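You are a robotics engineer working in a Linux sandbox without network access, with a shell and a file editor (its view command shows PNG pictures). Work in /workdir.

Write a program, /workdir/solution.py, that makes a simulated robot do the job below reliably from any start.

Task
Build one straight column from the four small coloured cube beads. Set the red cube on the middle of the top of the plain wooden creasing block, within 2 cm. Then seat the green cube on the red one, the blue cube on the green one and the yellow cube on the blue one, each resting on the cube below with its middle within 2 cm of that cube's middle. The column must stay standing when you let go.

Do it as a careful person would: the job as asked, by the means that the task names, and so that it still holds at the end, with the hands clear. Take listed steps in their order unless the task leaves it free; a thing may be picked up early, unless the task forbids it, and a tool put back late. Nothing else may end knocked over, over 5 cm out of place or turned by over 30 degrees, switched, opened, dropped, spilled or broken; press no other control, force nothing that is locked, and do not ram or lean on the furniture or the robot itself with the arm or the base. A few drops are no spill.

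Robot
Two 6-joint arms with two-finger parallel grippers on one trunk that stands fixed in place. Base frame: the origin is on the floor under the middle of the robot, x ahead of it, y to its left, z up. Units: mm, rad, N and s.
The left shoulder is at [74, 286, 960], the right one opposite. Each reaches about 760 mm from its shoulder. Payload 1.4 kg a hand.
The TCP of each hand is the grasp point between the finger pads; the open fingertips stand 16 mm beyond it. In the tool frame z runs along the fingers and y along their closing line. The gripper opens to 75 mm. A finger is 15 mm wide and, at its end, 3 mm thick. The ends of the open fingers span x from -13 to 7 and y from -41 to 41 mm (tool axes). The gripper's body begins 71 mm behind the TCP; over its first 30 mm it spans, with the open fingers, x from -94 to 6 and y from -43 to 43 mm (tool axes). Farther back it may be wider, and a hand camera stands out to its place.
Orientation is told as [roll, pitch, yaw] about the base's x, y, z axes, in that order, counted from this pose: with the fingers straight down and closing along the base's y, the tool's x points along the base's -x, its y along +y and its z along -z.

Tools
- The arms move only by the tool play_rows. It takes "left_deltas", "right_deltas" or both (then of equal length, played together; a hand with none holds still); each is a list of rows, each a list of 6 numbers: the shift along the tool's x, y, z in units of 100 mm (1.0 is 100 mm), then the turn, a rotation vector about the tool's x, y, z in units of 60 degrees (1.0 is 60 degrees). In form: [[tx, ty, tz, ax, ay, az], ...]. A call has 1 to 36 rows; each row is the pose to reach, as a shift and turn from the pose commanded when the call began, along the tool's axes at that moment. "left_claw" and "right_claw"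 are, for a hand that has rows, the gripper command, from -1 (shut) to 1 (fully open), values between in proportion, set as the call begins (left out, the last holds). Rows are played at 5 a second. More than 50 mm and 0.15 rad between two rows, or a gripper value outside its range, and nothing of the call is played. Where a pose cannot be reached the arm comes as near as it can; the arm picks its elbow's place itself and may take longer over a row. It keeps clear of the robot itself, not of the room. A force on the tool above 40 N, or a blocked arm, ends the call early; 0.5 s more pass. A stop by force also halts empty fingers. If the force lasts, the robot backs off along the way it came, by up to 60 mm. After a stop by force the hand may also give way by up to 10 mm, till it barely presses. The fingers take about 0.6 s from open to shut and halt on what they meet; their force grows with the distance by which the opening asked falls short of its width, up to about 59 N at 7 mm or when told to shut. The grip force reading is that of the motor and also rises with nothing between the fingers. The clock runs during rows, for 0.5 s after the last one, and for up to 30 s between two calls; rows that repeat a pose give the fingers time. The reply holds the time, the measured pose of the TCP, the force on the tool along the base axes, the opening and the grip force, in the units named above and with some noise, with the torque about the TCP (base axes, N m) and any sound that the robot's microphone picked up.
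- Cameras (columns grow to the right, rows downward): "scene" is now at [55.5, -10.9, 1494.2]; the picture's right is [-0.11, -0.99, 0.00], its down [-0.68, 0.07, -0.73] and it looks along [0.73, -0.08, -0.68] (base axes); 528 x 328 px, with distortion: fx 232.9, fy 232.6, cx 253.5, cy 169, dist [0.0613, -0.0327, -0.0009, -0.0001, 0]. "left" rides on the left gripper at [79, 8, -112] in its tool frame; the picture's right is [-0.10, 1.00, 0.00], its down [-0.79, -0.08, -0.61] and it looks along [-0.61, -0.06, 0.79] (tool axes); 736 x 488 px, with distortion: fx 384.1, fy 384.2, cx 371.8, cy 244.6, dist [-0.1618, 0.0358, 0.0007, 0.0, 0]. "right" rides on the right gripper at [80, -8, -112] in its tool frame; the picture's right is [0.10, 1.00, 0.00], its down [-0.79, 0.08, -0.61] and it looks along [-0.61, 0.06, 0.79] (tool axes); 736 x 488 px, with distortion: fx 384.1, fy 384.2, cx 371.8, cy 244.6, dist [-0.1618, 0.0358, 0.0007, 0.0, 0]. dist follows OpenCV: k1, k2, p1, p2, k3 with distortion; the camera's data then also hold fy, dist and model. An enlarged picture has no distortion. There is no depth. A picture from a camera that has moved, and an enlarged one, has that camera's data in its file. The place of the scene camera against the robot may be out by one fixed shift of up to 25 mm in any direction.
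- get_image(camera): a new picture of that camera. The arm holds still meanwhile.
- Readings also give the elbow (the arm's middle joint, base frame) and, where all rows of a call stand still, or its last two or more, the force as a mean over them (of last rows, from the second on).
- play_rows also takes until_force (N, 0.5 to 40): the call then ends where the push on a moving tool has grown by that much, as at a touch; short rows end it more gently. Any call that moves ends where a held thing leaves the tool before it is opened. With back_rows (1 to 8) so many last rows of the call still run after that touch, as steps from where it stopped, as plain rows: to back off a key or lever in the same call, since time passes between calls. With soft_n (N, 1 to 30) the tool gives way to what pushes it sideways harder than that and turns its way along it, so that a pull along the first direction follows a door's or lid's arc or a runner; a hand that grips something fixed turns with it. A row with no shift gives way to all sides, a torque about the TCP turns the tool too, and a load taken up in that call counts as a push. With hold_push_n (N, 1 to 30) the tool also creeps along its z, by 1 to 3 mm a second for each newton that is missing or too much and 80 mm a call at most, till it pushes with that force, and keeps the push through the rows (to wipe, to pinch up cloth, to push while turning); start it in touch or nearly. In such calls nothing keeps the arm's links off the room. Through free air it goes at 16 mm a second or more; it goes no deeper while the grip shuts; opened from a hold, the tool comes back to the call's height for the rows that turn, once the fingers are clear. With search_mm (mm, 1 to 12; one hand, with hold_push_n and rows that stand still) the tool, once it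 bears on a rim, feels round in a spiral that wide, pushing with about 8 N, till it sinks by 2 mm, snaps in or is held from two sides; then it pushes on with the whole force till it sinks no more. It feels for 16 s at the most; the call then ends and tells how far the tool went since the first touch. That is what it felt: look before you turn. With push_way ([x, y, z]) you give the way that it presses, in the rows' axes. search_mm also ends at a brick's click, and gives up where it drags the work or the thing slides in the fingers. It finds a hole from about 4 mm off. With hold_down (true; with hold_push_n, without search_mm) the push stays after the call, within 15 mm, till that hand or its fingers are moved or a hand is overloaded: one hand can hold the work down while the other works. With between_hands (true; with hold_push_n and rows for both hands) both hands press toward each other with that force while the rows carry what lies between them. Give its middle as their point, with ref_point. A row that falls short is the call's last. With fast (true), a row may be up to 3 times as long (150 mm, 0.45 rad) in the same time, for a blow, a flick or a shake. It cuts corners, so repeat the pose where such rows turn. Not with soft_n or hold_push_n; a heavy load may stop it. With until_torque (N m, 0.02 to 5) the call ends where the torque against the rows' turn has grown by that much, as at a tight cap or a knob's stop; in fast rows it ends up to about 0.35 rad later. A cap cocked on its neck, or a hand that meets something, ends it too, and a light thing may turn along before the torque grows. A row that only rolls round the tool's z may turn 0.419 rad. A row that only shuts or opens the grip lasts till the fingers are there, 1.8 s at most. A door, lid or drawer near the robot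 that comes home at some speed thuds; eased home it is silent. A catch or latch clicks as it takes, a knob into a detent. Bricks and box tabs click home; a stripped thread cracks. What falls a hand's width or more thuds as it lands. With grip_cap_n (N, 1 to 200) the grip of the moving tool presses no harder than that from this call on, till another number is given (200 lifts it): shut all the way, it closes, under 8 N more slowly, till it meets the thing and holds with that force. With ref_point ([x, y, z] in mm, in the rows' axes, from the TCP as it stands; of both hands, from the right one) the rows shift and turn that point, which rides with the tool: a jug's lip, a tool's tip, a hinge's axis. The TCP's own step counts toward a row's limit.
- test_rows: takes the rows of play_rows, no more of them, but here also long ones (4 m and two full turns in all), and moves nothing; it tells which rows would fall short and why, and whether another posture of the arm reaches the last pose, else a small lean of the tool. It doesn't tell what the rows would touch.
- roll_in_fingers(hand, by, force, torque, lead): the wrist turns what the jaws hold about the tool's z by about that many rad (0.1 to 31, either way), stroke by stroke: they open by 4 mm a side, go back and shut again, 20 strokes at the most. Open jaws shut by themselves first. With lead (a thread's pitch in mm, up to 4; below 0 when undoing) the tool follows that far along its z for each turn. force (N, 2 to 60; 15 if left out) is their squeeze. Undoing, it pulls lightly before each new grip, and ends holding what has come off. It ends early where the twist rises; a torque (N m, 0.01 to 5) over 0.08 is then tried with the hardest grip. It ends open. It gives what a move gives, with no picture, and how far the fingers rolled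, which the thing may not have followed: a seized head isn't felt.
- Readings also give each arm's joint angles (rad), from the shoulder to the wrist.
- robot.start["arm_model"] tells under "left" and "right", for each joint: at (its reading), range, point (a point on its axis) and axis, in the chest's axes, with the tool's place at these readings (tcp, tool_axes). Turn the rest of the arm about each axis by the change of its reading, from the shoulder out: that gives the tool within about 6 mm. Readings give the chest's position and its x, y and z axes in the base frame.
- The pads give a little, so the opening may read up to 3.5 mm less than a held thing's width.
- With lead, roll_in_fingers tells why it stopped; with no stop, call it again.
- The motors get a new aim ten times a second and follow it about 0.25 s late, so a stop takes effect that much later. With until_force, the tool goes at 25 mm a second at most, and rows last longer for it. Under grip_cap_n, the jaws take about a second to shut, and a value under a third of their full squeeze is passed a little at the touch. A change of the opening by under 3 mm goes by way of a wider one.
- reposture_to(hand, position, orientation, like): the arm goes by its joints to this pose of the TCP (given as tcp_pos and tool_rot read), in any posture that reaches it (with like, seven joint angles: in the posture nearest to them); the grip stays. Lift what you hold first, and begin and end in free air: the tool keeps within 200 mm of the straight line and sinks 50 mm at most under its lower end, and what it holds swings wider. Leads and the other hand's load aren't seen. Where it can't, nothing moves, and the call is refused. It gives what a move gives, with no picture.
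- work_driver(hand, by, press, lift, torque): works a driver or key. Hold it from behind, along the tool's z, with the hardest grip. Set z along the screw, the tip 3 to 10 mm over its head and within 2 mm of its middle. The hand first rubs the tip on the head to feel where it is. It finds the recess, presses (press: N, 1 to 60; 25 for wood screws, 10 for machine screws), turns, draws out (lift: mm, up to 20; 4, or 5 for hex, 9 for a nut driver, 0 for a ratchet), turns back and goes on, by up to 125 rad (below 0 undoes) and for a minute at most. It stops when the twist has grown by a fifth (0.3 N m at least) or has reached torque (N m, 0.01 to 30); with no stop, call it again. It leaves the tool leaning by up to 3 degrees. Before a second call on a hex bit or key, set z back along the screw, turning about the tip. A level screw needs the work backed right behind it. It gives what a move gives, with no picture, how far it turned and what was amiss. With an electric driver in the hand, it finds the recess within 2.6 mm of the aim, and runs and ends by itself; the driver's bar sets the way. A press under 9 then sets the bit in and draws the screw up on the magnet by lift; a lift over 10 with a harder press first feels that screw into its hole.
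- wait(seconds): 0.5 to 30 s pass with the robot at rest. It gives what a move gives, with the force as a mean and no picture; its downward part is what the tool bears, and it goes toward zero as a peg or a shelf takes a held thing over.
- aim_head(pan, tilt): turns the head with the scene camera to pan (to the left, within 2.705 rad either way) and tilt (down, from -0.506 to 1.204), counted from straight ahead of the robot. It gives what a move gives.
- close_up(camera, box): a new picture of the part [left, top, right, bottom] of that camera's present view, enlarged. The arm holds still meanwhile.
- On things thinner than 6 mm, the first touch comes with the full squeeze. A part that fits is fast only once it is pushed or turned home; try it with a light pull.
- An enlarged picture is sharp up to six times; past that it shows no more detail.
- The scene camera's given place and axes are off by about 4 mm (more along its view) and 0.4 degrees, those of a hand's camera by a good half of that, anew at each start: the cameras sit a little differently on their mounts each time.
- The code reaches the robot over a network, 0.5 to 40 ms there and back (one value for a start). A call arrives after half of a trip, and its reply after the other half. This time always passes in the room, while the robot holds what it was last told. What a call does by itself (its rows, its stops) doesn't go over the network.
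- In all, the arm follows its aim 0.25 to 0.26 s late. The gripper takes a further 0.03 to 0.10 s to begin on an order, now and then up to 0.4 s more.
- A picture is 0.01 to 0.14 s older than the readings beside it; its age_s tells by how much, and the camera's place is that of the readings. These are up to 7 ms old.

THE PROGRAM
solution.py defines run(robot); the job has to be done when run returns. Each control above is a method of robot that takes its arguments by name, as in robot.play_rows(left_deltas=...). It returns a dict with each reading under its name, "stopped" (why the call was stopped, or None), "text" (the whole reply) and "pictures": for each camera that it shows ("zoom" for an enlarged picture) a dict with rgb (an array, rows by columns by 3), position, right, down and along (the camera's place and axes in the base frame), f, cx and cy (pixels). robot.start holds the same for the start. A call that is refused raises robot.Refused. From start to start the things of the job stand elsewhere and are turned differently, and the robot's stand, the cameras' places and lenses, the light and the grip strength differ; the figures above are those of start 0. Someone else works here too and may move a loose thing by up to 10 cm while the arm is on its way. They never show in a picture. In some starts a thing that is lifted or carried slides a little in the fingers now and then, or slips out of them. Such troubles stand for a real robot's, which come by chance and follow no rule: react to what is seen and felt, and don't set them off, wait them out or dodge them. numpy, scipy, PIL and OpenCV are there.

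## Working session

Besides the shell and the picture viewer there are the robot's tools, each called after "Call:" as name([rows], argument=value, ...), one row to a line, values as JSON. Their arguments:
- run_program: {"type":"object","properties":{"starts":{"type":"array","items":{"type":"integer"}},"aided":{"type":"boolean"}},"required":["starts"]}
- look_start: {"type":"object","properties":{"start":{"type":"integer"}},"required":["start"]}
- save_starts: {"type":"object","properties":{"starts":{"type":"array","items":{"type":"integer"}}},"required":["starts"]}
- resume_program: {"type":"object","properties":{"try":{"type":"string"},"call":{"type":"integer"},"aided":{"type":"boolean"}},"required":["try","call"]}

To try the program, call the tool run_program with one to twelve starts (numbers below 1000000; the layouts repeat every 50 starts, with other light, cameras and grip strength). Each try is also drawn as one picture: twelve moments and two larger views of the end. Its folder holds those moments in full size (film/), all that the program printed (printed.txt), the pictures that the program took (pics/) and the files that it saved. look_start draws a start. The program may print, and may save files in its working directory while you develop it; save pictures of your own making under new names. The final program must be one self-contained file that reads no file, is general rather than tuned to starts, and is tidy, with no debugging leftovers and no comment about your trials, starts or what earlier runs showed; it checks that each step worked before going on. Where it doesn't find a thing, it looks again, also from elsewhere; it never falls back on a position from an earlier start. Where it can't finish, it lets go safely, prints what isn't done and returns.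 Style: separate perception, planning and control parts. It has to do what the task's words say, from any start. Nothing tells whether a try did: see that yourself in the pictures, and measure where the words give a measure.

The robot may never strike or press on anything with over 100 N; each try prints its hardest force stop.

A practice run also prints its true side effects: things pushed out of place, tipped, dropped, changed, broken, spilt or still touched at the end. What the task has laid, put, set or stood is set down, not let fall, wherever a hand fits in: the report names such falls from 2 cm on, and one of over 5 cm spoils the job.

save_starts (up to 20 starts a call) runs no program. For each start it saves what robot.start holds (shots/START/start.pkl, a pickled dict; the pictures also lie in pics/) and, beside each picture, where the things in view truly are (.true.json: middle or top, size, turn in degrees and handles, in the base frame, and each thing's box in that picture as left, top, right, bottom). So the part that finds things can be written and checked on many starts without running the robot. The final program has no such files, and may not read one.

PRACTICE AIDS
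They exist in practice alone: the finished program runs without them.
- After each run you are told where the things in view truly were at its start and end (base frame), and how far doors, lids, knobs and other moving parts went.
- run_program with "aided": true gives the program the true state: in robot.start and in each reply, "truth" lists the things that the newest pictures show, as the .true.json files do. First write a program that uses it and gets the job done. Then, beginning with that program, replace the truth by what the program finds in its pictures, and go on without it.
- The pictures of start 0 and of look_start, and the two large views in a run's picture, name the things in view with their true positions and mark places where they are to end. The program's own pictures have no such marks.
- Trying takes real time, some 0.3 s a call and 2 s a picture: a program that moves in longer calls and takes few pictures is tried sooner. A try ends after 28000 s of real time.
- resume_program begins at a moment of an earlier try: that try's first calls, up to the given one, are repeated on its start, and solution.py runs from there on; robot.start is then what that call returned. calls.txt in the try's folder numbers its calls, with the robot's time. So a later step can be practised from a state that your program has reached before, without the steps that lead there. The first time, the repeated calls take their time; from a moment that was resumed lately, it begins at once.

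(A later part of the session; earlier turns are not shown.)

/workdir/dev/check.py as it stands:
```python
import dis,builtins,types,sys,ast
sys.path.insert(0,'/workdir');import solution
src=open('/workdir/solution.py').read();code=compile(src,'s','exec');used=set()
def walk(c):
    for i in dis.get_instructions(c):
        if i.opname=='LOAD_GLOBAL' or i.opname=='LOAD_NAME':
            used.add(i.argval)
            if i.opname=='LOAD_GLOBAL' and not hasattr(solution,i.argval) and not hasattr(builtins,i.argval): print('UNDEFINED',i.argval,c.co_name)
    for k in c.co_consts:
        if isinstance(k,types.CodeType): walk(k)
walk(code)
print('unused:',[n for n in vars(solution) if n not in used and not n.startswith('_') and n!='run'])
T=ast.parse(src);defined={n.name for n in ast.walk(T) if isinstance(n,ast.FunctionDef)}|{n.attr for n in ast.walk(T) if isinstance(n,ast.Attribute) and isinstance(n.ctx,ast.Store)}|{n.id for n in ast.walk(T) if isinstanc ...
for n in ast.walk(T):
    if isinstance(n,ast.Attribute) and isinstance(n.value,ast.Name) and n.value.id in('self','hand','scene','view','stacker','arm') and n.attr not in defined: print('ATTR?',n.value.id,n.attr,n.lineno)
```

```bash
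cd /workdir && ls && ls dev && cat dev/build.sh && wc -l src/* && cat src/a_head.py src/b_fit.py
```

```text
dev
pics
runs
shots
solution.py
src
start0
a.png
an2.py
an2b.py
an2c.py
an3.py
an4.py
an5.py
an6.py
an7.py
base.py
beads.png
blockfits.pkl
blocks.png
build.sh
check.py
debug.py
e1.py
e2.py
e3.py
e4.py
e5.py
e6.py
ed.py
lib.py
mk.py
p1.py
p2.py
p3.py
p4.py
p5.py
scenes0.png
scenes20.png
show.py
sum.py
t1.py
t10.py
t11.py
t12.py
t13.py
t14.py
t15.py
t16.py
t17.py
t18.py
t2.py
t3.py
t4.py
t5.py
t6.py
t7.py
t8.py
t9.py
v.png
v2.png
x1.py
x2.py
x3.py
x4.py
#!/bin/bash
cd /workdir
if [ "$1" = final ]; then cat src/*.py > solution.py; else cat src/*.py dev/debug.py > solution.py; fi
python3 dev/check.py
  165 src/a_head.py
  173 src/b_fit.py
  265 src/c_find.py
  172 src/d_plan.py
  469 src/e_control.py
 1244 total
"""Stack the red, green, blue and yellow beads on the middle of the creasing block.

Perception  finds the beads, the block and the obstacles with the scene camera, and
            measures poses close up by fitting solid models to hand camera pictures.
Planning    chooses the hand, its heading and its lean for each carry.
Control     steers by the hand camera, because the arms are soft and their readings coarse.

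Lengths are in mm and angles in rad. A pose is a 4 x 4 matrix. A hand is told by its grip
frame: the tool's axes, set midway between the lowest corners of the two fingers.
"""
from collections import namedtuple

import cv2
import numpy as np
from scipy import ndimage
from scipy.spatial import ConvexHull, cKDTree
from scipy.spatial.transform import Rotation

ORDER = ("red", "green", "blue", "yellow")
SIDES = ("left", "right")
BEAD_SIZE = 12.0
BLOCK_HEIGHT = 24.0
DESK_HEIGHT = 740.0
WORK_AREA = np.array([(x, y, DESK_HEIGHT) for x in (230.0, 830.0) for y in (-450.0, 390.0)])
FULL_GAP = 75.0
WORKING_GAP = 30.0
FINGERTIP = np.array([6.0, 0.0, 16.0])      # the origin of the grip frame, seen from the TCP
FINGERS_DOWN = np.diag([-1.0, 1.0, -1.0])
UP = np.array([0.0, 0.0, 1.0])


# ============================================================================= geometry

def pose(rotation=None, position=(0.0, 0.0, 0.0)):
    matrix = np.eye(4)
    if rotation is not None:
        matrix[:3, :3] = rotation
    matrix[:3, 3] = position
    return matrix


def inverse(frame):
    return pose(frame[:3, :3].T, -frame[:3, :3].T @ frame[:3, 3])


def carry(frame, points):
    return np.asarray(points, float) @ frame[:3, :3].T + frame[:3, 3]


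def shifted(frame, shift):
    return pose(frame[:3, :3], frame[:3, 3] + shift)


def stacked(frame, height):
    """The same pose, moved along its own z."""
    return shifted(frame, height * frame[:3, 2])


def turn(vector):
    return Rotation.from_rotvec(vector).as_matrix()


def turn_vector(rotation):
    return Rotation.from_matrix(rotation).as_rotvec()


def angle_between(first, second):
    return np.arccos(np.clip((np.sum(first[:3, :3] * second[:3, :3]) - 1) / 2, -1.0, 1.0))


def blend(start, end, part):
    swing = turn_vector(end[:3, :3] @ start[:3, :3].T)
    return pose(turn(part * swing) @ start[:3, :3], start[:3, 3] + part * (end[:3, 3] - start[:3, 3]))


def upright(position, heading):
    return pose(turn(UP * heading), position)


def heading_of(frame):
    return np.arctan2(frame[1, 0], frame[0, 0])


def leaning(lean):
    """The axes of a hand that points down and, by that angle, ahead."""
    return turn([0.0, -lean, 0.0]) @ FINGERS_DOWN


def lean_of(grip):
    """How far a hand points ahead, away from the side of its camera."""
    return np.arctan2(-grip[2, 0], -grip[2, 2])


def wrapped(angle, period=2 * np.pi):
    return (angle + period / 2) % period - period / 2


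def unit(vector):
    return vector / np.linalg.norm(vector, axis=-1, keepdims=True)


class Solid:
    """A body of convex parts, kept as its edges and the normals of the two faces along each."""

    def __init__(self, *parts):
        ends, faces = [], []
        for hull in map(ConvexHull, parts):
            normals = hull.equations[:, :3]
            for index, (corners, neighbours) in enumerate(zip(hull.simplices, hull.neighbors)):
                for k, other in enumerate(neighbours):
                    if other > index and normals[index] @ normals[other] < 0.9999:
                        ends.append(hull.points[np.delete(corners, k)])
                        faces.append(normals[[index, other]])
        self.parts = [np.array(part, float) for part in parts]
        self.points = np.vstack(self.parts)
        self.ends = np.array(ends)
        self.faces = np.array(faces)
        self.sharp = (self.faces[:, 0] * self.faces[:, 1]).sum(axis=1) < 0.8

    def edges_seen_from(self, eye, outline_only):
        """The ends of the edges that show, and for each a direction out of the body."""
        front = np.einsum("efk,ek->ef", self.faces, eye - self.ends[:, 0]) > 0
        outline = front[:, 0] != front[:, 1]
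        seen = outline if outline_only else outline | (front[:, 0] & self.sharp)
        return self.ends[seen], self.faces[seen].sum(axis=1)

    def skin(self, spacing=3.0):
        """Points spread along all edges."""
        counts = np.linalg.norm(self.ends[:, 1] - self.ends[:, 0], axis=1) // spacing + 2
        return np.vstack([np.linspace(a, b, int(n)) for (a, b), n in zip(self.ends, counts)])


def bead_solid(radius=2.0, chamfer=1.2):
    """A cube with rounded upright edges and a chamfer round its top and its bottom."""
    half = BEAD_SIZE / 2
    points = []
    for quarter, centre in enumerate([(1, 1), (-1, 1), (-1, -1), (1, -1)]):
        for angle in (quarter + np.linspace(0, 1, 5)) * np.pi / 2:
            for arc, height in ((radius, half - chamfer), (radius - chamfer, half)):
                x, y = np.multiply(centre, half - radius) + arc * np.array([np.cos(angle), np.sin(angle)])
                points += [(x, y, height), (x, y, -height)]
    return Solid(points)


def block_solid():
    """A bar along x with one sloping flank; the origin is the middle of its flat top."""
    profile = [(20.8, -24.0), (-10.7, -24.0), (-12.5, -23.3), (-13.2, -21.5), (-13.2, -4.5),
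               (-12.85, -2.8), (-11.9, -1.3), (-10.4, -0.35), (-8.7, 0.0), (8.7, 0.0),
               (10.3, -0.3), (11.8, -1.2), (12.8, -2.7), (20.8, -21.5)]
    return Solid([(x, y, z) for x in (-42.5, 42.5) for y, z in profile])


def fingers_solid(gap):
    """The ends of the two fingers, in the grip frame."""
    finger = np.array([(0, 0, 0), (0, 2.6, -0.4), (-11.2, 0, 0), (-11.2, 2.6, -0.4),
                       (0, 0, -40), (0, 9.7, -40), (-52, 0, -40), (-52, 9.7, -40)])
    return Solid(*[(finger + [0, gap / 2, 0]) * [1, side, 1] for side in (-1, 1)])


BEAD = bead_solid()
BEAD_LIES = [BEAD, Solid(BEAD.points[:, [2, 1, 0]]), Solid(BEAD.points[:, [0, 2, 1]])]
DISTANT_BEAD = bead_solid(1.4, 0.01)
BLOCK = block_solid()




# =========================================================================== perception

def camera_pose(picture):
    axes = np.column_stack([picture["right"], picture["down"], picture["along"]])
    return pose(Rotation.from_matrix(axes).as_matrix(), picture["position"])


def lens_matrix(picture):
    return np.array([[picture["f"], 0.0, picture["cx"]],
                     [0.0, picture.get("fy", picture["f"]), picture["cy"]],
                     [0.0, 0.0, 1.0]])


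class View:
    """A picture without distortion, and the pose of the camera that took it."""

    def __init__(self, picture):
        self.camera = camera_pose(picture)
        self.focal = picture["f"]
        self.centre = np.array([picture["cx"], picture["cy"]])
        rgb = picture["rgb"]
        if np.any(picture.get("dist", 0)):
            rgb = cv2.undistort(rgb, lens_matrix(picture), np.asarray(picture["dist"], float))
        self.rgb = rgb.astype(np.float32)
        self.size = np.array(rgb.shape[1::-1])
        self.scores = {}
        self.tones = 16.0 * np.sqrt(self.rgb)

    @property
    def eye(self):
        return self.camera[:3, 3]

    def project(self, points):
        local = carry(inverse(self.camera), points)
        return self.focal * local[..., :2] / np.maximum(local[..., 2:], 1.0) + self.centre

    def ray(self, pixels):
        flat = (np.asarray(pixels, float) - self.centre) / self.focal
        local = np.concatenate([flat, np.ones_like(flat[..., :1])], axis=-1)
        return unit(local) @ self.camera[:3, :3].T

    def at_height(self, pixels, height):
        ray = self.ray(pixels)
        return self.eye + ray * (height - self.eye[2]) / np.minimum(ray[..., 2:], -1e-3)

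    def scale_at(self, point):
        """Pixels for each mm, at that point."""
        return self.focal / max((point - self.eye) @ self.camera[:3, 2], 1.0)

    def holds(self, pixels, margin=0):
        return np.all((pixels >= margin) & (pixels <= self.size - 1 - margin), axis=-1)

    def silhouette(self, solid, frame, grow=0.0):
        """Mask of a solid at a pose, grown by so many mm."""
        mask = np.zeros(self.size[::-1], np.uint8)
        width = int(np.clip(2 * grow * self.scale_at(frame[:3, 3]), 1, 200))
        for part in solid.parts:
            pixels = np.clip(self.project(carry(frame, part)), -1e4, 1e4).astype(np.float32)
            hull = np.round(cv2.convexHull(pixels)).astype(np.int32)
            cv2.fillConvexPoly(mask, hull, 1)
            cv2.polylines(mask, [hull], True, 1, width)
        return mask > 0

    def score(self, colour):
        """An image that is above zero where the picture has that colour."""
        if not self.scores:
            self.scores = colour_scores(self.rgb)
        return self.scores[colour]


def colour_levels(rgb, blur=0.8):
    """Red over green, green over blue and the brightness of red, all as logarithms."""
    level = np.log(cv2.GaussianBlur(rgb, (0, 0), blur) + 12.0)
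    return level[..., 0] - level[..., 1], level[..., 1] - level[..., 2], level[..., 0]


def colour_scores(rgb):
    """Colour classes from ratios between the channels, which shade and exposure leave alone."""
    warm, golden, bright = colour_levels(rgb)
    desk = np.minimum.reduce([warm - 0.15, 1.1 * warm - golden, golden - 0.2 * warm])
    usual = desk > min(0.0, np.percentile(desk[::8, ::8], 95))
    tan = golden - 0.75 * warm
    yellow = golden - 2.0 * np.abs(warm) - 0.33
    return {"red": np.minimum(0.7 * warm - golden - 0.22, warm - 0.22),
            "green": np.minimum(-warm - 0.08, golden - 0.08),
            "blue": np.minimum(-golden - 0.14, 0.1 - 1.2 * golden - warm),
            "yellow": yellow,
            "wood": np.minimum.reduce([tan - np.median(tan[usual]) - 0.09, warm, golden - 0.12, 0.15 - yellow]),
            "dark": 0.3 * (np.median(bright[usual]) - bright - 0.6),
            "desk": desk}


Fit = namedtuple("Fit", "solid pose support")


def edge_samples(view, solid, frame, outline_only, spacing):
    """Points along the edges that show, their pixels, and the outward normals in the picture."""
    ends, outward = solid.edges_seen_from(carry(inverse(frame), view.eye), outline_only)
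    ends = carry(frame, ends)
    span = np.diff(view.project(ends), axis=1)[:, 0]
    length = np.linalg.norm(span, axis=1)
    counts = np.minimum(np.round(length / spacing), 60).astype(int)
    edge = np.repeat(np.arange(len(ends)), counts)
    part = (np.arange(len(edge)) - np.repeat(np.cumsum(counts) - counts, counts) + 0.5) / counts[edge]
    points = ends[edge, 0] + part[:, None] * (ends[edge, 1] - ends[edge, 0])
    pixels = view.project(points)
    normals = span[edge, ::-1] * [1, -1] / length[edge, None]
    beside = view.project(points + 0.1 * outward[edge] @ frame[:3, :3].T) - pixels
    return points, pixels, normals * np.where((beside * normals).sum(axis=1) < 0, -1, 1)[:, None]


def find_steps(image, pixels, normals, reach, spacing):
    """For each sample, the offset along its normal to the likeliest step in the image, and its strength.

    In a colour score only a fall counts as a step, in a colour picture any change.
    """
    offsets = np.arange(-np.ceil(reach) - 2, np.ceil(reach) + 3)
    beside = np.linspace(-0.4, 0.4, 3) * spacing
    grid = (pixels[:, None, None] + offsets[None, :, None, None] * normals[:, None, None]
            + beside[None, None, :, None] * (normals[:, ::-1] * [1, -1])[:, None, None])
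    grid = grid.reshape(len(pixels), -1, 2).astype(np.float32)
    values = cv2.remap(image, grid, None, cv2.INTER_LINEAR, borderMode=cv2.BORDER_REPLICATE)
    profile = values.reshape(len(pixels), len(offsets), len(beside), -1).mean(axis=2)
    slope = ndimage.gaussian_filter1d(profile, 0.9, axis=1, order=1, mode="nearest")
    strength = np.maximum(-slope[..., 0], 0) if image.ndim == 2 else np.linalg.norm(slope, axis=2)
    before, here, after = strength[:, :-2], strength[:, 1:-1], strength[:, 2:]
    peaks = np.where((here > before) & (here >= after), here, 0)
    best = (peaks * np.exp(-(offsets[1:-1] / reach) ** 2)).argmax(axis=1)
    pick = np.arange(len(pixels)), best
    bend = np.minimum(before[pick] - 2 * here[pick] + after[pick], -1e-9)
    return offsets[best + 1] + np.clip(0.5 * (before[pick] - after[pick]) / bend, -0.5, 0.5), peaks[pick]


def fit_edges(view, solid, frame, prior, spread, reaches, colour=None, hidden=None):
    """Move a pose until the solid's edges lie on steps in the picture.

    With a colour, the outline is fitted to that colour's border, else all edges to the picture.
    prior and spread (shift, then turn, along the base axes) tell what is known beforehand.
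    """
    if colour:
        image, faint = np.clip(view.score(colour), -0.15, 0.15), 0.015
    else:
        image, faint = view.tones, 2.0
    spacing = np.clip(0.7 * view.scale_at(frame[:3, 3]), 3.0, 9.0)
    support = 0.0
    for reach in reaches:
        points, pixels, normals = edge_samples(view, solid, frame, bool(colour), spacing)
        keep = view.holds(pixels, 3)
        if hidden is not None:
            keep[keep] = ~hidden[pixels[keep, 1].astype(int), pixels[keep, 0].astype(int)]
        if keep.sum() < 6:
            return Fit(solid, frame, 0.0)
        points, pixels, normals = points[keep], pixels[keep], normals[keep]
        offsets, strength = find_steps(image, pixels, normals, reach, spacing)
        trust = strength ** 2 / (strength ** 2 + faint ** 2)
        gradient = np.stack([((view.project(points + 0.01 * axis) - pixels) * normals).sum(axis=1)
                             for axis in np.eye(3)], axis=1) / 0.01
        jacobian = np.hstack([gradient, np.cross(points - frame[:3, 3], gradient)])
        drift = np.r_[prior[:3, 3] - frame[:3, 3], turn_vector(prior[:3, :3] @ frame[:3, :3].T)]
        stiffness = np.asarray(spread, float) ** -2
        noise = max(0.3 * reach, 0.8)
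        step = np.zeros(6)
        for tolerance in (4 * noise, 2 * noise, noise, noise):
            weight = trust / (1 + ((offsets - jacobian @ step) / tolerance) ** 2) / (2 * noise) ** 2
            step = np.linalg.solve(jacobian.T @ (weight[:, None] * jacobian) + np.diag(stiffness),
                                   jacobian.T @ (weight * offsets) + stiffness * drift)
        frame = pose(turn(step[3:]) @ frame[:3, :3], frame[:3, 3] + step[:3])
        support = float(np.mean(trust * np.exp(-0.5 * ((offsets - jacobian @ step) / (1.5 * noise)) ** 2)))
    return Fit(solid, frame, support)
```

```bash
cd /workdir && cat src/c_find.py
```

```text
def slide_onto_colour(view, solid, frame, colour, hidden, reach):
    """Shift a pose across the line of sight, by up to reach mm, to where that colour fills its outline."""
    shrink = 4
    inside = cv2.resize(view.silhouette(solid, frame).astype(np.float32), None, fx=1 / shrink, fy=1 / shrink)
    if inside.sum() < 4:
        return frame
    scale = view.scale_at(frame[:3, 3])
    rim = cv2.dilate(inside, np.ones((9, 9))) - inside
    evidence = np.clip(view.score(colour), -0.08, 0.08) * ~hidden
    evidence = cv2.resize(evidence.astype(np.float32), inside.shape[::-1], interpolation=cv2.INTER_AREA)
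    margin = int(reach * scale / shrink) + 1
    match = cv2.matchTemplate(np.pad(evidence, margin), inside - rim, cv2.TM_CCORR)
    rows, columns = np.indices(match.shape) - margin
    match = (match - match.min()) * (1 - 0.1 * (rows ** 2 + columns ** 2) / margin ** 2)
    best = np.unravel_index(match.argmax(), match.shape)
    return shifted(frame, view.camera[:3, :2] @ [columns[best], rows[best]] * shrink / scale)


def fit_solid(view, colour, guesses, shift, tilt, swivel, hidden):
    """The best fit from several (solid, pose) guesses, each good to about shift, tilt and swivel."""
    spread = [shift, shift, shift, tilt, tilt, swivel]

    def polish(solid, start, guess):
        fit = fit_edges(view, solid, start, guess, spread, [7, 5, 3, 2.5, 2.5], None, hidden)
        shown = view.silhouette(solid, fit.pose) & ~hidden
        coloured = (view.score(colour)[shown] > -0.03).mean() if shown.any() else 0.0
        return fit._replace(support=fit.support * min(1.0, 0.25 + 2.0 * coloured)), guess

    tries = []
    for solid, guess in guesses:
        slid = slide_onto_colour(view, solid, guess, colour, hidden, 3 * shift)
        outlined = fit_edges(view, solid, slid, guess, spread, [22, 14, 8, 5], colour, hidden).pose
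        tries += [polish(solid, start, guess) for start in (guess, slid, outlined)]
    # A fit may have caught a chamfer's edge for the outline, so it is tried nearer and farther too.
    fit, guess = max(tries, key=lambda attempt: attempt[0].support)
    sight = fit.pose[:3, 3] - view.eye
    tries += [polish(fit.solid, shifted(fit.pose, part * sight), guess) for part in (-0.05, -0.025, 0.025)]
    return max((fit for fit, _ in tries), key=lambda fit: fit.support)


def fit_fingertips(view, grip, gap):
    """Where the fingers really show, given the grip frame that the camera's data suggest."""
    fingers = fingers_solid(gap)
    spread = [4.0, 4.0, 4.0, 0.002, 0.002, 0.002]
    rough = fit_edges(view, fingers, grip, grip, spread, [50, 30, 15, 8, 5], "dark")
    hidden = np.zeros(view.size[::-1], bool)
    hidden[int(view.project(carry(rough.pose, [0, 0, -22]))[1]):] = True
    return fit_edges(view, fingers, rough.pose, grip, spread, [5, 4, 3, 2.5, 2.5], None, hidden)


def stitch(pictures, focal=900.0):
    """Join enlarged pictures of a camera at rest into one picture."""
    spans = focal * np.array([[(np.array(corner) - [p["cx"], p["cy"]]) / p["f"]
                               for corner in ((0, 0), np.array(p["rgb"].shape[1::-1]) - 1)] for p in pictures])
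    low, high = spans[:, 0].min(axis=0), spans[:, 1].max(axis=0)
    size = tuple((high - low).astype(int))
    rgb = np.zeros((size[1], size[0], 3), np.uint8)
    for picture in pictures:
        k = focal / picture["f"]
        warp = np.array([[k, 0, -low[0] - k * picture["cx"]], [0, k, -low[1] - k * picture["cy"]]])
        cv2.warpAffine(picture["rgb"], warp, size, dst=rgb, borderMode=cv2.BORDER_TRANSPARENT)
    return dict(pictures[0], rgb=rgb, f=focal, cx=-low[0], cy=-low[1])


def in_work_area(point, margin=40.0):
    low, high = WORK_AREA.min(axis=0) - margin, WORK_AREA.max(axis=0) + margin
    return bool(np.all((point[:2] > low[:2]) & (point[:2] < high[:2])))


def spot_beads(view, colour):
    """The patches that could be the bead of that colour, as (quality, pixel)."""
    coloured = cv2.morphologyEx((view.score(colour) > 0).astype(np.uint8), cv2.MORPH_OPEN, np.ones((4, 4)))
    coloured = cv2.dilate(coloured, np.ones((3, 3))) & (view.score(colour) > 0)
    count, labels, stats, centres = cv2.connectedComponentsWithStats(coloured)
    ground = ((view.score("desk") > -0.15) | (view.score("wood") > 0)) & (view.score("dark") < 0.05)
    found = []
    for index in range(1, count):
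        point = view.at_height(centres[index], DESK_HEIGHT + BEAD_SIZE / 2)
        side = BEAD_SIZE * view.scale_at(point)
        fill = stats[index, 4] / (side ** 2 * np.abs(view.ray(centres[index])).sum())
        sized = 0.15 < fill < 1.8 and stats[index, 2:4].max() < 2.2 * side
        if not (sized and in_work_area(point) and view.holds(centres[index], side)):
            continue
        patch = (labels == index).astype(np.uint8)
        near, far = (cv2.dilate(patch, np.ones((int(k * side) | 1,) * 2)) > 0 for k in (0.6, 1.6))
        contrast = view.score(colour)[patch > 0].mean() - np.median(view.score(colour)[far & ~near])
        quality = min(fill, 1 / fill) * min(contrast / 0.25, 1.0) ** 2 * ground[far & ~near].mean() ** 2
        found.append((quality, centres[index]))
    return found


def fit_on_plane(view, solid, starts, reaches):
    """The best of several fits in which the solid stays upright and at its height."""
    spread = [5.0, 5.0, 0.01, 1e-4, 1e-4, 0.2]
    return max((fit_edges(view, solid, start, start, spread, reaches) for start in starts),
               key=lambda fit: fit.support)


def settle_bead(view, pixel, height):
    """The pose of a distant bead that shows at that pixel and has its middle at that height."""
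    point = view.at_height(pixel, height)
    starts = [upright(point, heading) for heading in np.radians(np.arange(0, 90, 15))]
    return fit_on_plane(view, DISTANT_BEAD, starts, [2.5, 2, 1.5]).pose


def find_block(view, cell=2.0):
    """The pose of the creasing block, or None: the best bar of wood colour, then fitted by its edges."""
    low, high = WORK_AREA.min(axis=0), WORK_AREA.max(axis=0)
    grid = np.stack(np.meshgrid(np.arange(low[0], high[0], cell), np.arange(low[1], high[1], cell),
                                [DESK_HEIGHT + BLOCK_HEIGHT / 2], indexing="ij"), axis=-1)[:, :, 0]
    wood = cv2.remap(np.clip(view.score("wood") / 0.05, -1, 1), view.project(grid).astype(np.float32),
                     None, cv2.INTER_LINEAR)
    x, y = np.meshgrid(*[np.arange(-60, 61, cell)] * 2, indexing="ij")
    headings = np.radians(np.arange(0, 180, 10))
    answers = []
    for heading in headings:
        along, across = x * np.cos(heading) + y * np.sin(heading), y * np.cos(heading) - x * np.sin(heading)
        beyond = np.maximum(np.abs(along) - 43, np.abs(across) - 17)
        bar, rim = beyond < 0, (beyond > 4) & (beyond < 14)
        answers.append(cv2.filter2D(wood, -1, bar / bar.sum() - rim / rim.sum()))
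    answers = np.array(answers)
    best, best_merit = None, 0.0
    for _ in range(3):
        k, i, j = np.unravel_index(answers.argmax(), answers.shape)
        starts = [upright(grid[i, j], headings[k] + flip) @ pose(None, [along, -3.0, BLOCK_HEIGHT / 2])
                  for flip in (0, np.pi) for along in range(-15, 16, 5)]
        fit = fit_on_plane(view, BLOCK, starts, [7, 5, 3, 2, 2])
        merit = fit.support * answers[k, i, j]
        if merit > max(best_merit, 0.5):
            best, best_merit = fit.pose, merit
        answers[:, np.linalg.norm(grid - grid[i, j], axis=-1) < 40] = 0
    return best


def split_desk(view):
    """Masks of the bare desk top, which is smooth and of the desk's colour, and of what stands on it."""
    warm, golden, bright = colour_levels(view.rgb, 1.0)
    channels = np.dstack([warm, golden, 0.35 * bright])
    slope = np.sqrt((cv2.Sobel(channels, -1, 1, 0) ** 2 + cv2.Sobel(channels, -1, 0, 1) ** 2).sum(axis=2)) / 8
    smooth = cv2.morphologyEx((slope < 0.04).astype(np.uint8), cv2.MORPH_OPEN, np.ones((3, 3)))
    count, labels, stats, _ = cv2.connectedComponentsWithStats(smooth, connectivity=4)
    panels = [labels == index for index in range(1, count) if stats[index, 4] > 15000]
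    panels = [panel for panel in panels if (view.score("desk")[panel] > 0).mean() > 0.5]
    brightest = max((np.median(bright[panel]) for panel in panels), default=0.0)
    bare, top = np.zeros_like(smooth), np.zeros_like(smooth)
    for panel in panels:
        if np.median(bright[panel]) > brightest - 0.6:
            bare[panel] = 1
            cv2.fillConvexPoly(top, cv2.convexHull(cv2.findNonZero(panel.astype(np.uint8))), 1)
    clutter = cv2.morphologyEx(1 - bare, cv2.MORPH_OPEN, cv2.getStructuringElement(cv2.MORPH_ELLIPSE, (13, 13)))
    top = cv2.morphologyEx(top, cv2.MORPH_CLOSE, np.ones((21, 21)))
    return (top > 0) & (clutter == 0), (cv2.erode(top, np.ones((7, 7))) > 0) & (clutter > 0)


def ink_pad(view):
    """Mask of the open ink pad, which is told by its wide red cushion in a dark case."""
    wide = np.ones((31, 31))
    red = (view.score("red") > 0).astype(np.uint8)
    case = cv2.morphologyEx(cv2.dilate(red | (view.score("dark") > 0), np.ones((9, 9))), cv2.MORPH_OPEN, wide)
    labels = cv2.connectedComponents(case)[1]
    return np.isin(labels, labels[cv2.erode(red, wide) > 0])


def map_desk(view, known, cell=5.0):
    """Points that fill all that may stand on the desk besides the known things, and points on bare desk.

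    Seen from one place, a thing may reach as high as its outline lets it; the ink pad is known to be flat.
    """
    bare, clutter = split_desk(view)
    flat = ink_pad(view)
    unknown = clutter & ~flat
    for solid, frame in known:
        unknown &= ~view.silhouette(solid, frame, grow=7.0)
    unknown = cv2.morphologyEx(unknown.astype(np.uint8), cv2.MORPH_OPEN, np.ones((7, 7))) > 0
    low, high = WORK_AREA.min(axis=0) - 40, WORK_AREA.max(axis=0) + 40
    heights = np.arange(0, 125, cell)
    grid = np.stack(np.meshgrid(np.arange(low[0], high[0], cell), np.arange(low[1], high[1], cell),
                                DESK_HEIGHT + heights, indexing="ij"), axis=-1)
    pixels = np.round(view.project(grid)).astype(int)
    column, row = np.moveaxis(np.clip(pixels, 0, view.size - 1), -1, 0)
    shown = view.holds(pixels[:, :, :1])
    # A thing may be wider than its foot, so the outline is widened before it is followed upward.
    outline = unknown | ~(bare | clutter)
    widened = cv2.dilate(outline.astype(np.uint8), np.ones((7, 7))) > 0
    founded = (cv2.dilate(unknown.astype(np.uint8), np.ones((7, 7))) > 0)[row, column][:, :, :1]
    filled = founded & np.logical_and.accumulate(widened[row, column], axis=2) & outline[row, column]
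    filled |= np.logical_and.accumulate(flat[row, column], axis=2) & (heights < 16.0)
    return grid[filled & shown], grid[:, :, 0][(bare[row, column] & shown)[:, :, 0]]


def resting_height(view, pixel, block, column):
    """How high the middle of a loose bead lies: on the column, on the block or on the desk."""
    if column:
        height = column[-1][2, 3] + BEAD_SIZE
        if np.linalg.norm(view.at_height(pixel, height)[:2] - column[-1][:2, 3]) < 7.0:
            return height
    height = block[2, 3] + BEAD_SIZE / 2
    along, across, _ = np.abs(carry(inverse(block), view.at_height(pixel, height)))
    return height if along < 43.0 and across < 11.0 else DESK_HEIGHT + BEAD_SIZE / 2


def find_column(view, block, patches, built):
    """The poses of those of the built beads that still stand on the middle of the block.

    Only the top bead shows well from above; those under it count as standing unless they show elsewhere.
    """
    column = []
    for level, colour in enumerate(ORDER[:built]):
        place = stacked(block, (level + 0.5) * BEAD_SIZE)[:3, 3]
        points = [view.at_height(pixel, place[2]) for quality, pixel in patches[colour] if quality > 0.2]
        near = [point for point in points if np.linalg.norm(point - place) < 13.0]
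        if near:
            column = [pose(block[:3, :3], near[0] - UP * BEAD_SIZE * below) for below in range(level, -1, -1)]
        elif any(quality > 0.5 for quality, _ in patches[colour]):
            break
    return column


def likeliest(view, patches, doubted):
    """The pixel of the best patch, or None; a place where the bead was sought in vain counts less."""
    best, best_quality = None, 0.3
    for quality, pixel in patches:
        point = view.at_height(pixel, DESK_HEIGHT + BEAD_SIZE / 2)
        quality *= 0.75 ** sum(np.linalg.norm(point[:2] - place[:2]) < 15.0 for place in doubted)
        if quality > best_quality:
            best, best_quality = pixel, quality
    return best


class Scene:
    """The block, the column on it, the loose beads and all else on the desk, from a distant view."""

    def __init__(self, view, block, built, doubted):
        self.block = block
        patches = {colour: spot_beads(view, colour) for colour in ORDER}
        self.column = find_column(view, block, patches, built)
        self.loose = {}
        for colour in ORDER[len(self.column):]:
            self.add_bead(view, colour, likeliest(view, patches[colour], doubted[colour]))
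        beads = self.column + list(self.loose.values())
        self.clutter, self.bare = map_desk(view, [(BLOCK, block)] + [(BEAD, bead) for bead in beads])

    def add_bead(self, view, colour, pixel):
        if pixel is not None:
            self.loose[colour] = settle_bead(view, pixel, resting_height(view, pixel, self.block, self.column))
        return self.loose.get(colour)

    def seat(self):
        """Where the next bead of the column belongs."""
        return stacked(self.column[-1], BEAD_SIZE) if self.column else stacked(self.block, BEAD_SIZE / 2)

    def in_the_way(self):
        """The colours of the beads that lie where the next one belongs."""
        seat = self.seat()[:3, 3]
        return [colour for colour, bead in self.loose.items() if colour != ORDER[len(self.column)]
                and np.linalg.norm(bead[:2, 3] - seat[:2]) < 28.0 and bead[2, 3] > seat[2] - BEAD_SIZE / 2]

    def obstacles(self, without, with_block=True):
        """A search tree of points on everything but the bead of that colour."""
        bodies = [(BEAD, bead) for colour, bead in self.loose.items() if colour != without]
        if with_block:
            bodies += [(BLOCK, self.block)] + [(BEAD, bead) for bead in self.column]
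        return cKDTree(np.vstack([self.clutter] + [carry(frame, solid.skin()) for solid, frame in bodies]))
```

```bash
cd /workdir && cat src/d_plan.py
```

```text
# ============================================================================= planning

class Arm:
    """The kinematics of one arm, from the robot's own description of it."""

    JOINTS = [0, 1, 3, 4, 5, 6]

    def __init__(self, start, side):
        model = start["arm_model"][side]
        chest = np.array(start["chest position"])
        self.side = side
        self.zero = np.array(model["at"])[self.JOINTS]
        self.limits = np.array(model["range"])[self.JOINTS].T
        self.pivots = np.array(model["point"])[self.JOINTS] + chest
        self.axes = unit(np.array(model["axis"])[self.JOINTS])
        self.tip = pose(turn(turn_vector(np.array(model["tool_axes"]).T)), np.array(model["tcp"]) + chest)
        self.tip = self.tip @ pose(None, FINGERTIP)
        shoulder, elbow, wrist, swivel, roll = self.pivots[1:]
        crossing = roll + self.axes[5] * ((swivel - roll) @ self.axes[5])
        self.crossing = carry(inverse(self.tip), crossing)      # where the last two axes meet
        self.last_link = np.linalg.norm(crossing - wrist)
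        self.length = np.linalg.norm(elbow - shoulder) + np.linalg.norm(wrist - elbow)
        self.shoulder = np.array([self.distance(shoulder), shoulder[2] - self.pivots[0, 2]])

    def bearing(self, point):
        return np.arctan2(*(point - self.pivots[0])[1::-1])

    def distance(self, points):
        return np.linalg.norm((points - self.pivots[0])[..., :2], axis=-1)

    def wrist(self, grip):
        """How far out and up from the shoulder the wrist is for a grip frame, and the way outward."""
        crossing = carry(grip, self.crossing) - self.pivots[0]
        plane = np.array([unit(crossing * [1, 1, 0]), UP])
        return plane @ crossing - self.last_link * unit(plane @ grip[:3, 2]) - self.shoulder, plane[0]

    def spare_reach(self, grip):
        return self.length - np.linalg.norm(self.wrist(grip)[0])

    def elbow_bend(self, grip):
        return 2 * np.arccos(min(1 - self.spare_reach(grip) / self.length, 1.0))

    def drawn_in(self, grip, spare):
        """The grip frame, brought nearer if need be, so that the arm keeps that many mm of reach spare."""
        (out, up), outward = self.wrist(grip)
        return shifted(grip, min(np.sqrt((self.length - spare) ** 2 - up ** 2) - out, 0.0) * outward)

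    def forward(self, joints):
        """The grip frames and their Jacobians for rows of joint angles."""
        frames = np.tile(np.eye(4), (len(joints), 1, 1))
        pivots, axes = [], []
        for pivot, axis, angles in zip(self.pivots, self.axes, (joints - self.zero).T):
            pivots.append(frames[:, :3, :3] @ pivot + frames[:, :3, 3])
            axes.append(frames[:, :3, :3] @ axis)
            joint = np.tile(np.eye(4), (len(joints), 1, 1))
            joint[:, :3, :3] = turn(np.outer(angles, axis))
            joint[:, :3, 3] = pivot - joint[:, :3, :3] @ pivot
            frames = frames @ joint
        frames = frames @ self.tip
        twists = np.concatenate([np.cross(axes, frames[:, :3, 3] - np.array(pivots)), axes], axis=2)
        return frames, twists.transpose(1, 2, 0)

    @staticmethod
    def joint_steps(jacobians, starts, ends):
        """The small changes of the joints that lead from grip frames to others near them."""
        lever = np.array([1, 1, 1, 600.0, 600.0, 600.0])
        swing = turn_vector(ends[:, :3, :3] @ starts[:, :3, :3].transpose(0, 2, 1))
        error = np.hstack([ends[:, :3, 3] - starts[:, :3, 3], swing]) * lever
        weighted = jacobians * lever[:, None]
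        back = weighted.transpose(0, 2, 1)
        return np.linalg.solve(back @ weighted + 25.0 * np.eye(6), back @ error[..., None])[..., 0], error

    def shortfall(self, grips):
        """By about how many mm the arm misses each of these grip frames."""
        joints = np.tile([0.0, 0.8, 1.2, 0.6, 1.57, 0.0], (len(grips), 1))
        joints[:, 0] = [self.bearing(grip[:3, 3]) for grip in grips]
        for _ in range(30):
            frames, jacobians = self.forward(joints)
            step, error = self.joint_steps(jacobians, frames, grips)
            step *= 0.3 / np.maximum(np.abs(step).max(axis=1, keepdims=True), 0.3)
            joints = np.clip(joints + step, self.limits[0] + 0.04, self.limits[1] - 0.04)
        return np.linalg.norm(error, axis=1)


def hand_points():
    """Points on the fingers, the gripper's body, the camera and its line of sight, in the grip frame."""
    points = []
    for depth in np.arange(0, 89, 8):
        for x in np.linspace(0, -11 - 1.02 * depth, 2 + depth // 16):
            points += [(x, side * (WORKING_GAP / 2 + 3 + 0.3 * depth), -depth) for side in (-1, 1)]
    points += [(x, y, z) for x in (-100, -50, 0) for y in (-48, 0, 48) for z in (-90, -130, -170)]
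    points += [(x, y, z) for x in (30, 60, 88) for y in (-20, 20) for z in (-115, -145)]
    points += list(np.linspace([10, 0, -17], [64, 0, -110], 6))
    return np.array(points, float)


HAND = hand_points()
HAND_MARGIN = 8.0 + 0.1 * np.linalg.norm(HAND, axis=1)
LEANS = np.radians([20, 25, 30, 35, 40, 45, 49, 52.5])
# Where the left hand stands to look over the desk (x, y, z, heading, lean); the right one mirrors it.
LOOKOUTS = [(340.0, 400.0, 985.0, -0.75, 0.45), (460.0, 220.0, 950.0, -1.3, 0.25),
            (300.0, 200.0, 950.0, -1.3, 0.0), (540.0, 280.0, 940.0, -1.0, 0.45)]
Grasp = namedtuple("Grasp", "cost side grip")


def hold(lean):
    """The pose in the grip frame of a bead that is pinched well by a hand of that lean."""
    return inverse(pose(leaning(lean), [-4.5 + 5.7 * lean, 0.0, -3.0]))


def crowding(obstacles, grips):
    """For each grip frame, a cost that grows as the hand comes near anything."""
    points = np.array([carry(grip, HAND) for grip in grips])
    distances = obstacles.query(points, distance_upper_bound=1.5 * HAND_MARGIN.max())[0]
    lack = np.clip(1.0 - distances / (1.5 * HAND_MARGIN), 0.0, 1.0) ** 2
    return 8.0 * lack.max(axis=1) + 0.6 * lack.sum(axis=1)


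def rank_grasps(arm, obstacles, spot, held, skew_cost, offset=np.zeros(3)):
    """The grasps that have a bead, held so, upright at the spot with any heading; the best comes first.

    The offset is how far the arm's readings put the spot from where the obstacles were mapped.
    """
    skews = np.radians(np.arange(0, 360, 7.5))
    grips = np.array([spot @ upright([0, 0, 0], skew) @ inverse(held) for skew in skews])
    swings = np.abs(wrapped(np.arctan2(-grips[:, 0, 1], grips[:, 1, 1]) - arm.bearing(spot[:3, 3])))
    grips, skews, swings = (values[swings < 1.3] for values in (grips, skews, swings))
    spare = np.array([arm.spare_reach(grip) for grip in grips])
    costs = (skew_cost * np.abs(wrapped(skews, np.pi / 2)) + 0.8 * swings ** 2
             + crowding(obstacles, [shifted(grip, -offset) for grip in grips])
             + 0.8 * arm.shortfall(grips)
             + 0.3 * np.maximum(12.0 - spare, 0.0) + 0.05 * np.maximum(40.0 - spare, 0.0))
    return [Grasp(costs[index], arm.side, grips[index]) for index in np.argsort(costs)]


def rank_picks(arms, scene, colour, bead, seat, failed, offset=np.zeros(3)):
    """The grasps to pick a bead with, best first, with a lean that also suits the seat if one is given."""
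    near_bead, near_seat = scene.obstacles(colour), scene.obstacles(colour, with_block=False)
    picks = []
    for arm in arms:
        for lean in LEANS:
            cost = 1.5 * lean + 8.0 * max(lean - LEANS[-2], 0.0)
            if seat is not None:
                cost += rank_grasps(arm, near_seat, seat, hold(lean), 1.0)[0].cost
            for grasp in rank_grasps(arm, near_bead, bead, hold(lean), 4.0, offset):
                repeats = sum(np.exp(-2.0 * angle_between(grasp.grip, other.grip) ** 2)
                              for other in failed if other.side == arm.side)
                picks.append(Grasp(grasp.cost + cost + 0.8 * repeats, arm.side, arm.drawn_in(grasp.grip, 7.0)))
    return sorted(picks, key=lambda pick: pick.cost)


def free_spot(arms, scene, colour):
    """A place for a bead on bare desk, far from other things and edges, and near both arms."""
    obstacles = scene.obstacles(colour)
    spots = scene.bare[::7]
    surrounded = cKDTree(scene.bare).query_ball_point(spots, 70.0, return_length=True)
    room = np.minimum(obstacles.query(spots + 10 * UP, distance_upper_bound=90.0)[0], 90.0)
    reach = np.max([arm.distance(spots) for arm in arms], axis=0)
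    merit = room + 250.0 * surrounded / surrounded.max() - 0.5 * np.maximum(reach, 460.0)
    return upright(spots[merit.argmax()] + UP * BEAD_SIZE / 2, 0.0)


def clear_height(obstacles, start, end, lowest):
    """The height from which on the hand passes everything on its way between two grip frames."""
    for height in lowest + np.arange(0.0, 130.0, 15.0):
        ends = [shifted(grip, UP * (height - grip[2, 3])) for grip in (start, end)]
        points = np.array([carry(blend(*ends, part), HAND) for part in np.linspace(0, 1, 25)])
        if obstacles.query(points, distance_upper_bound=40.0)[0].min() > 32.0:
            break
    return height
```

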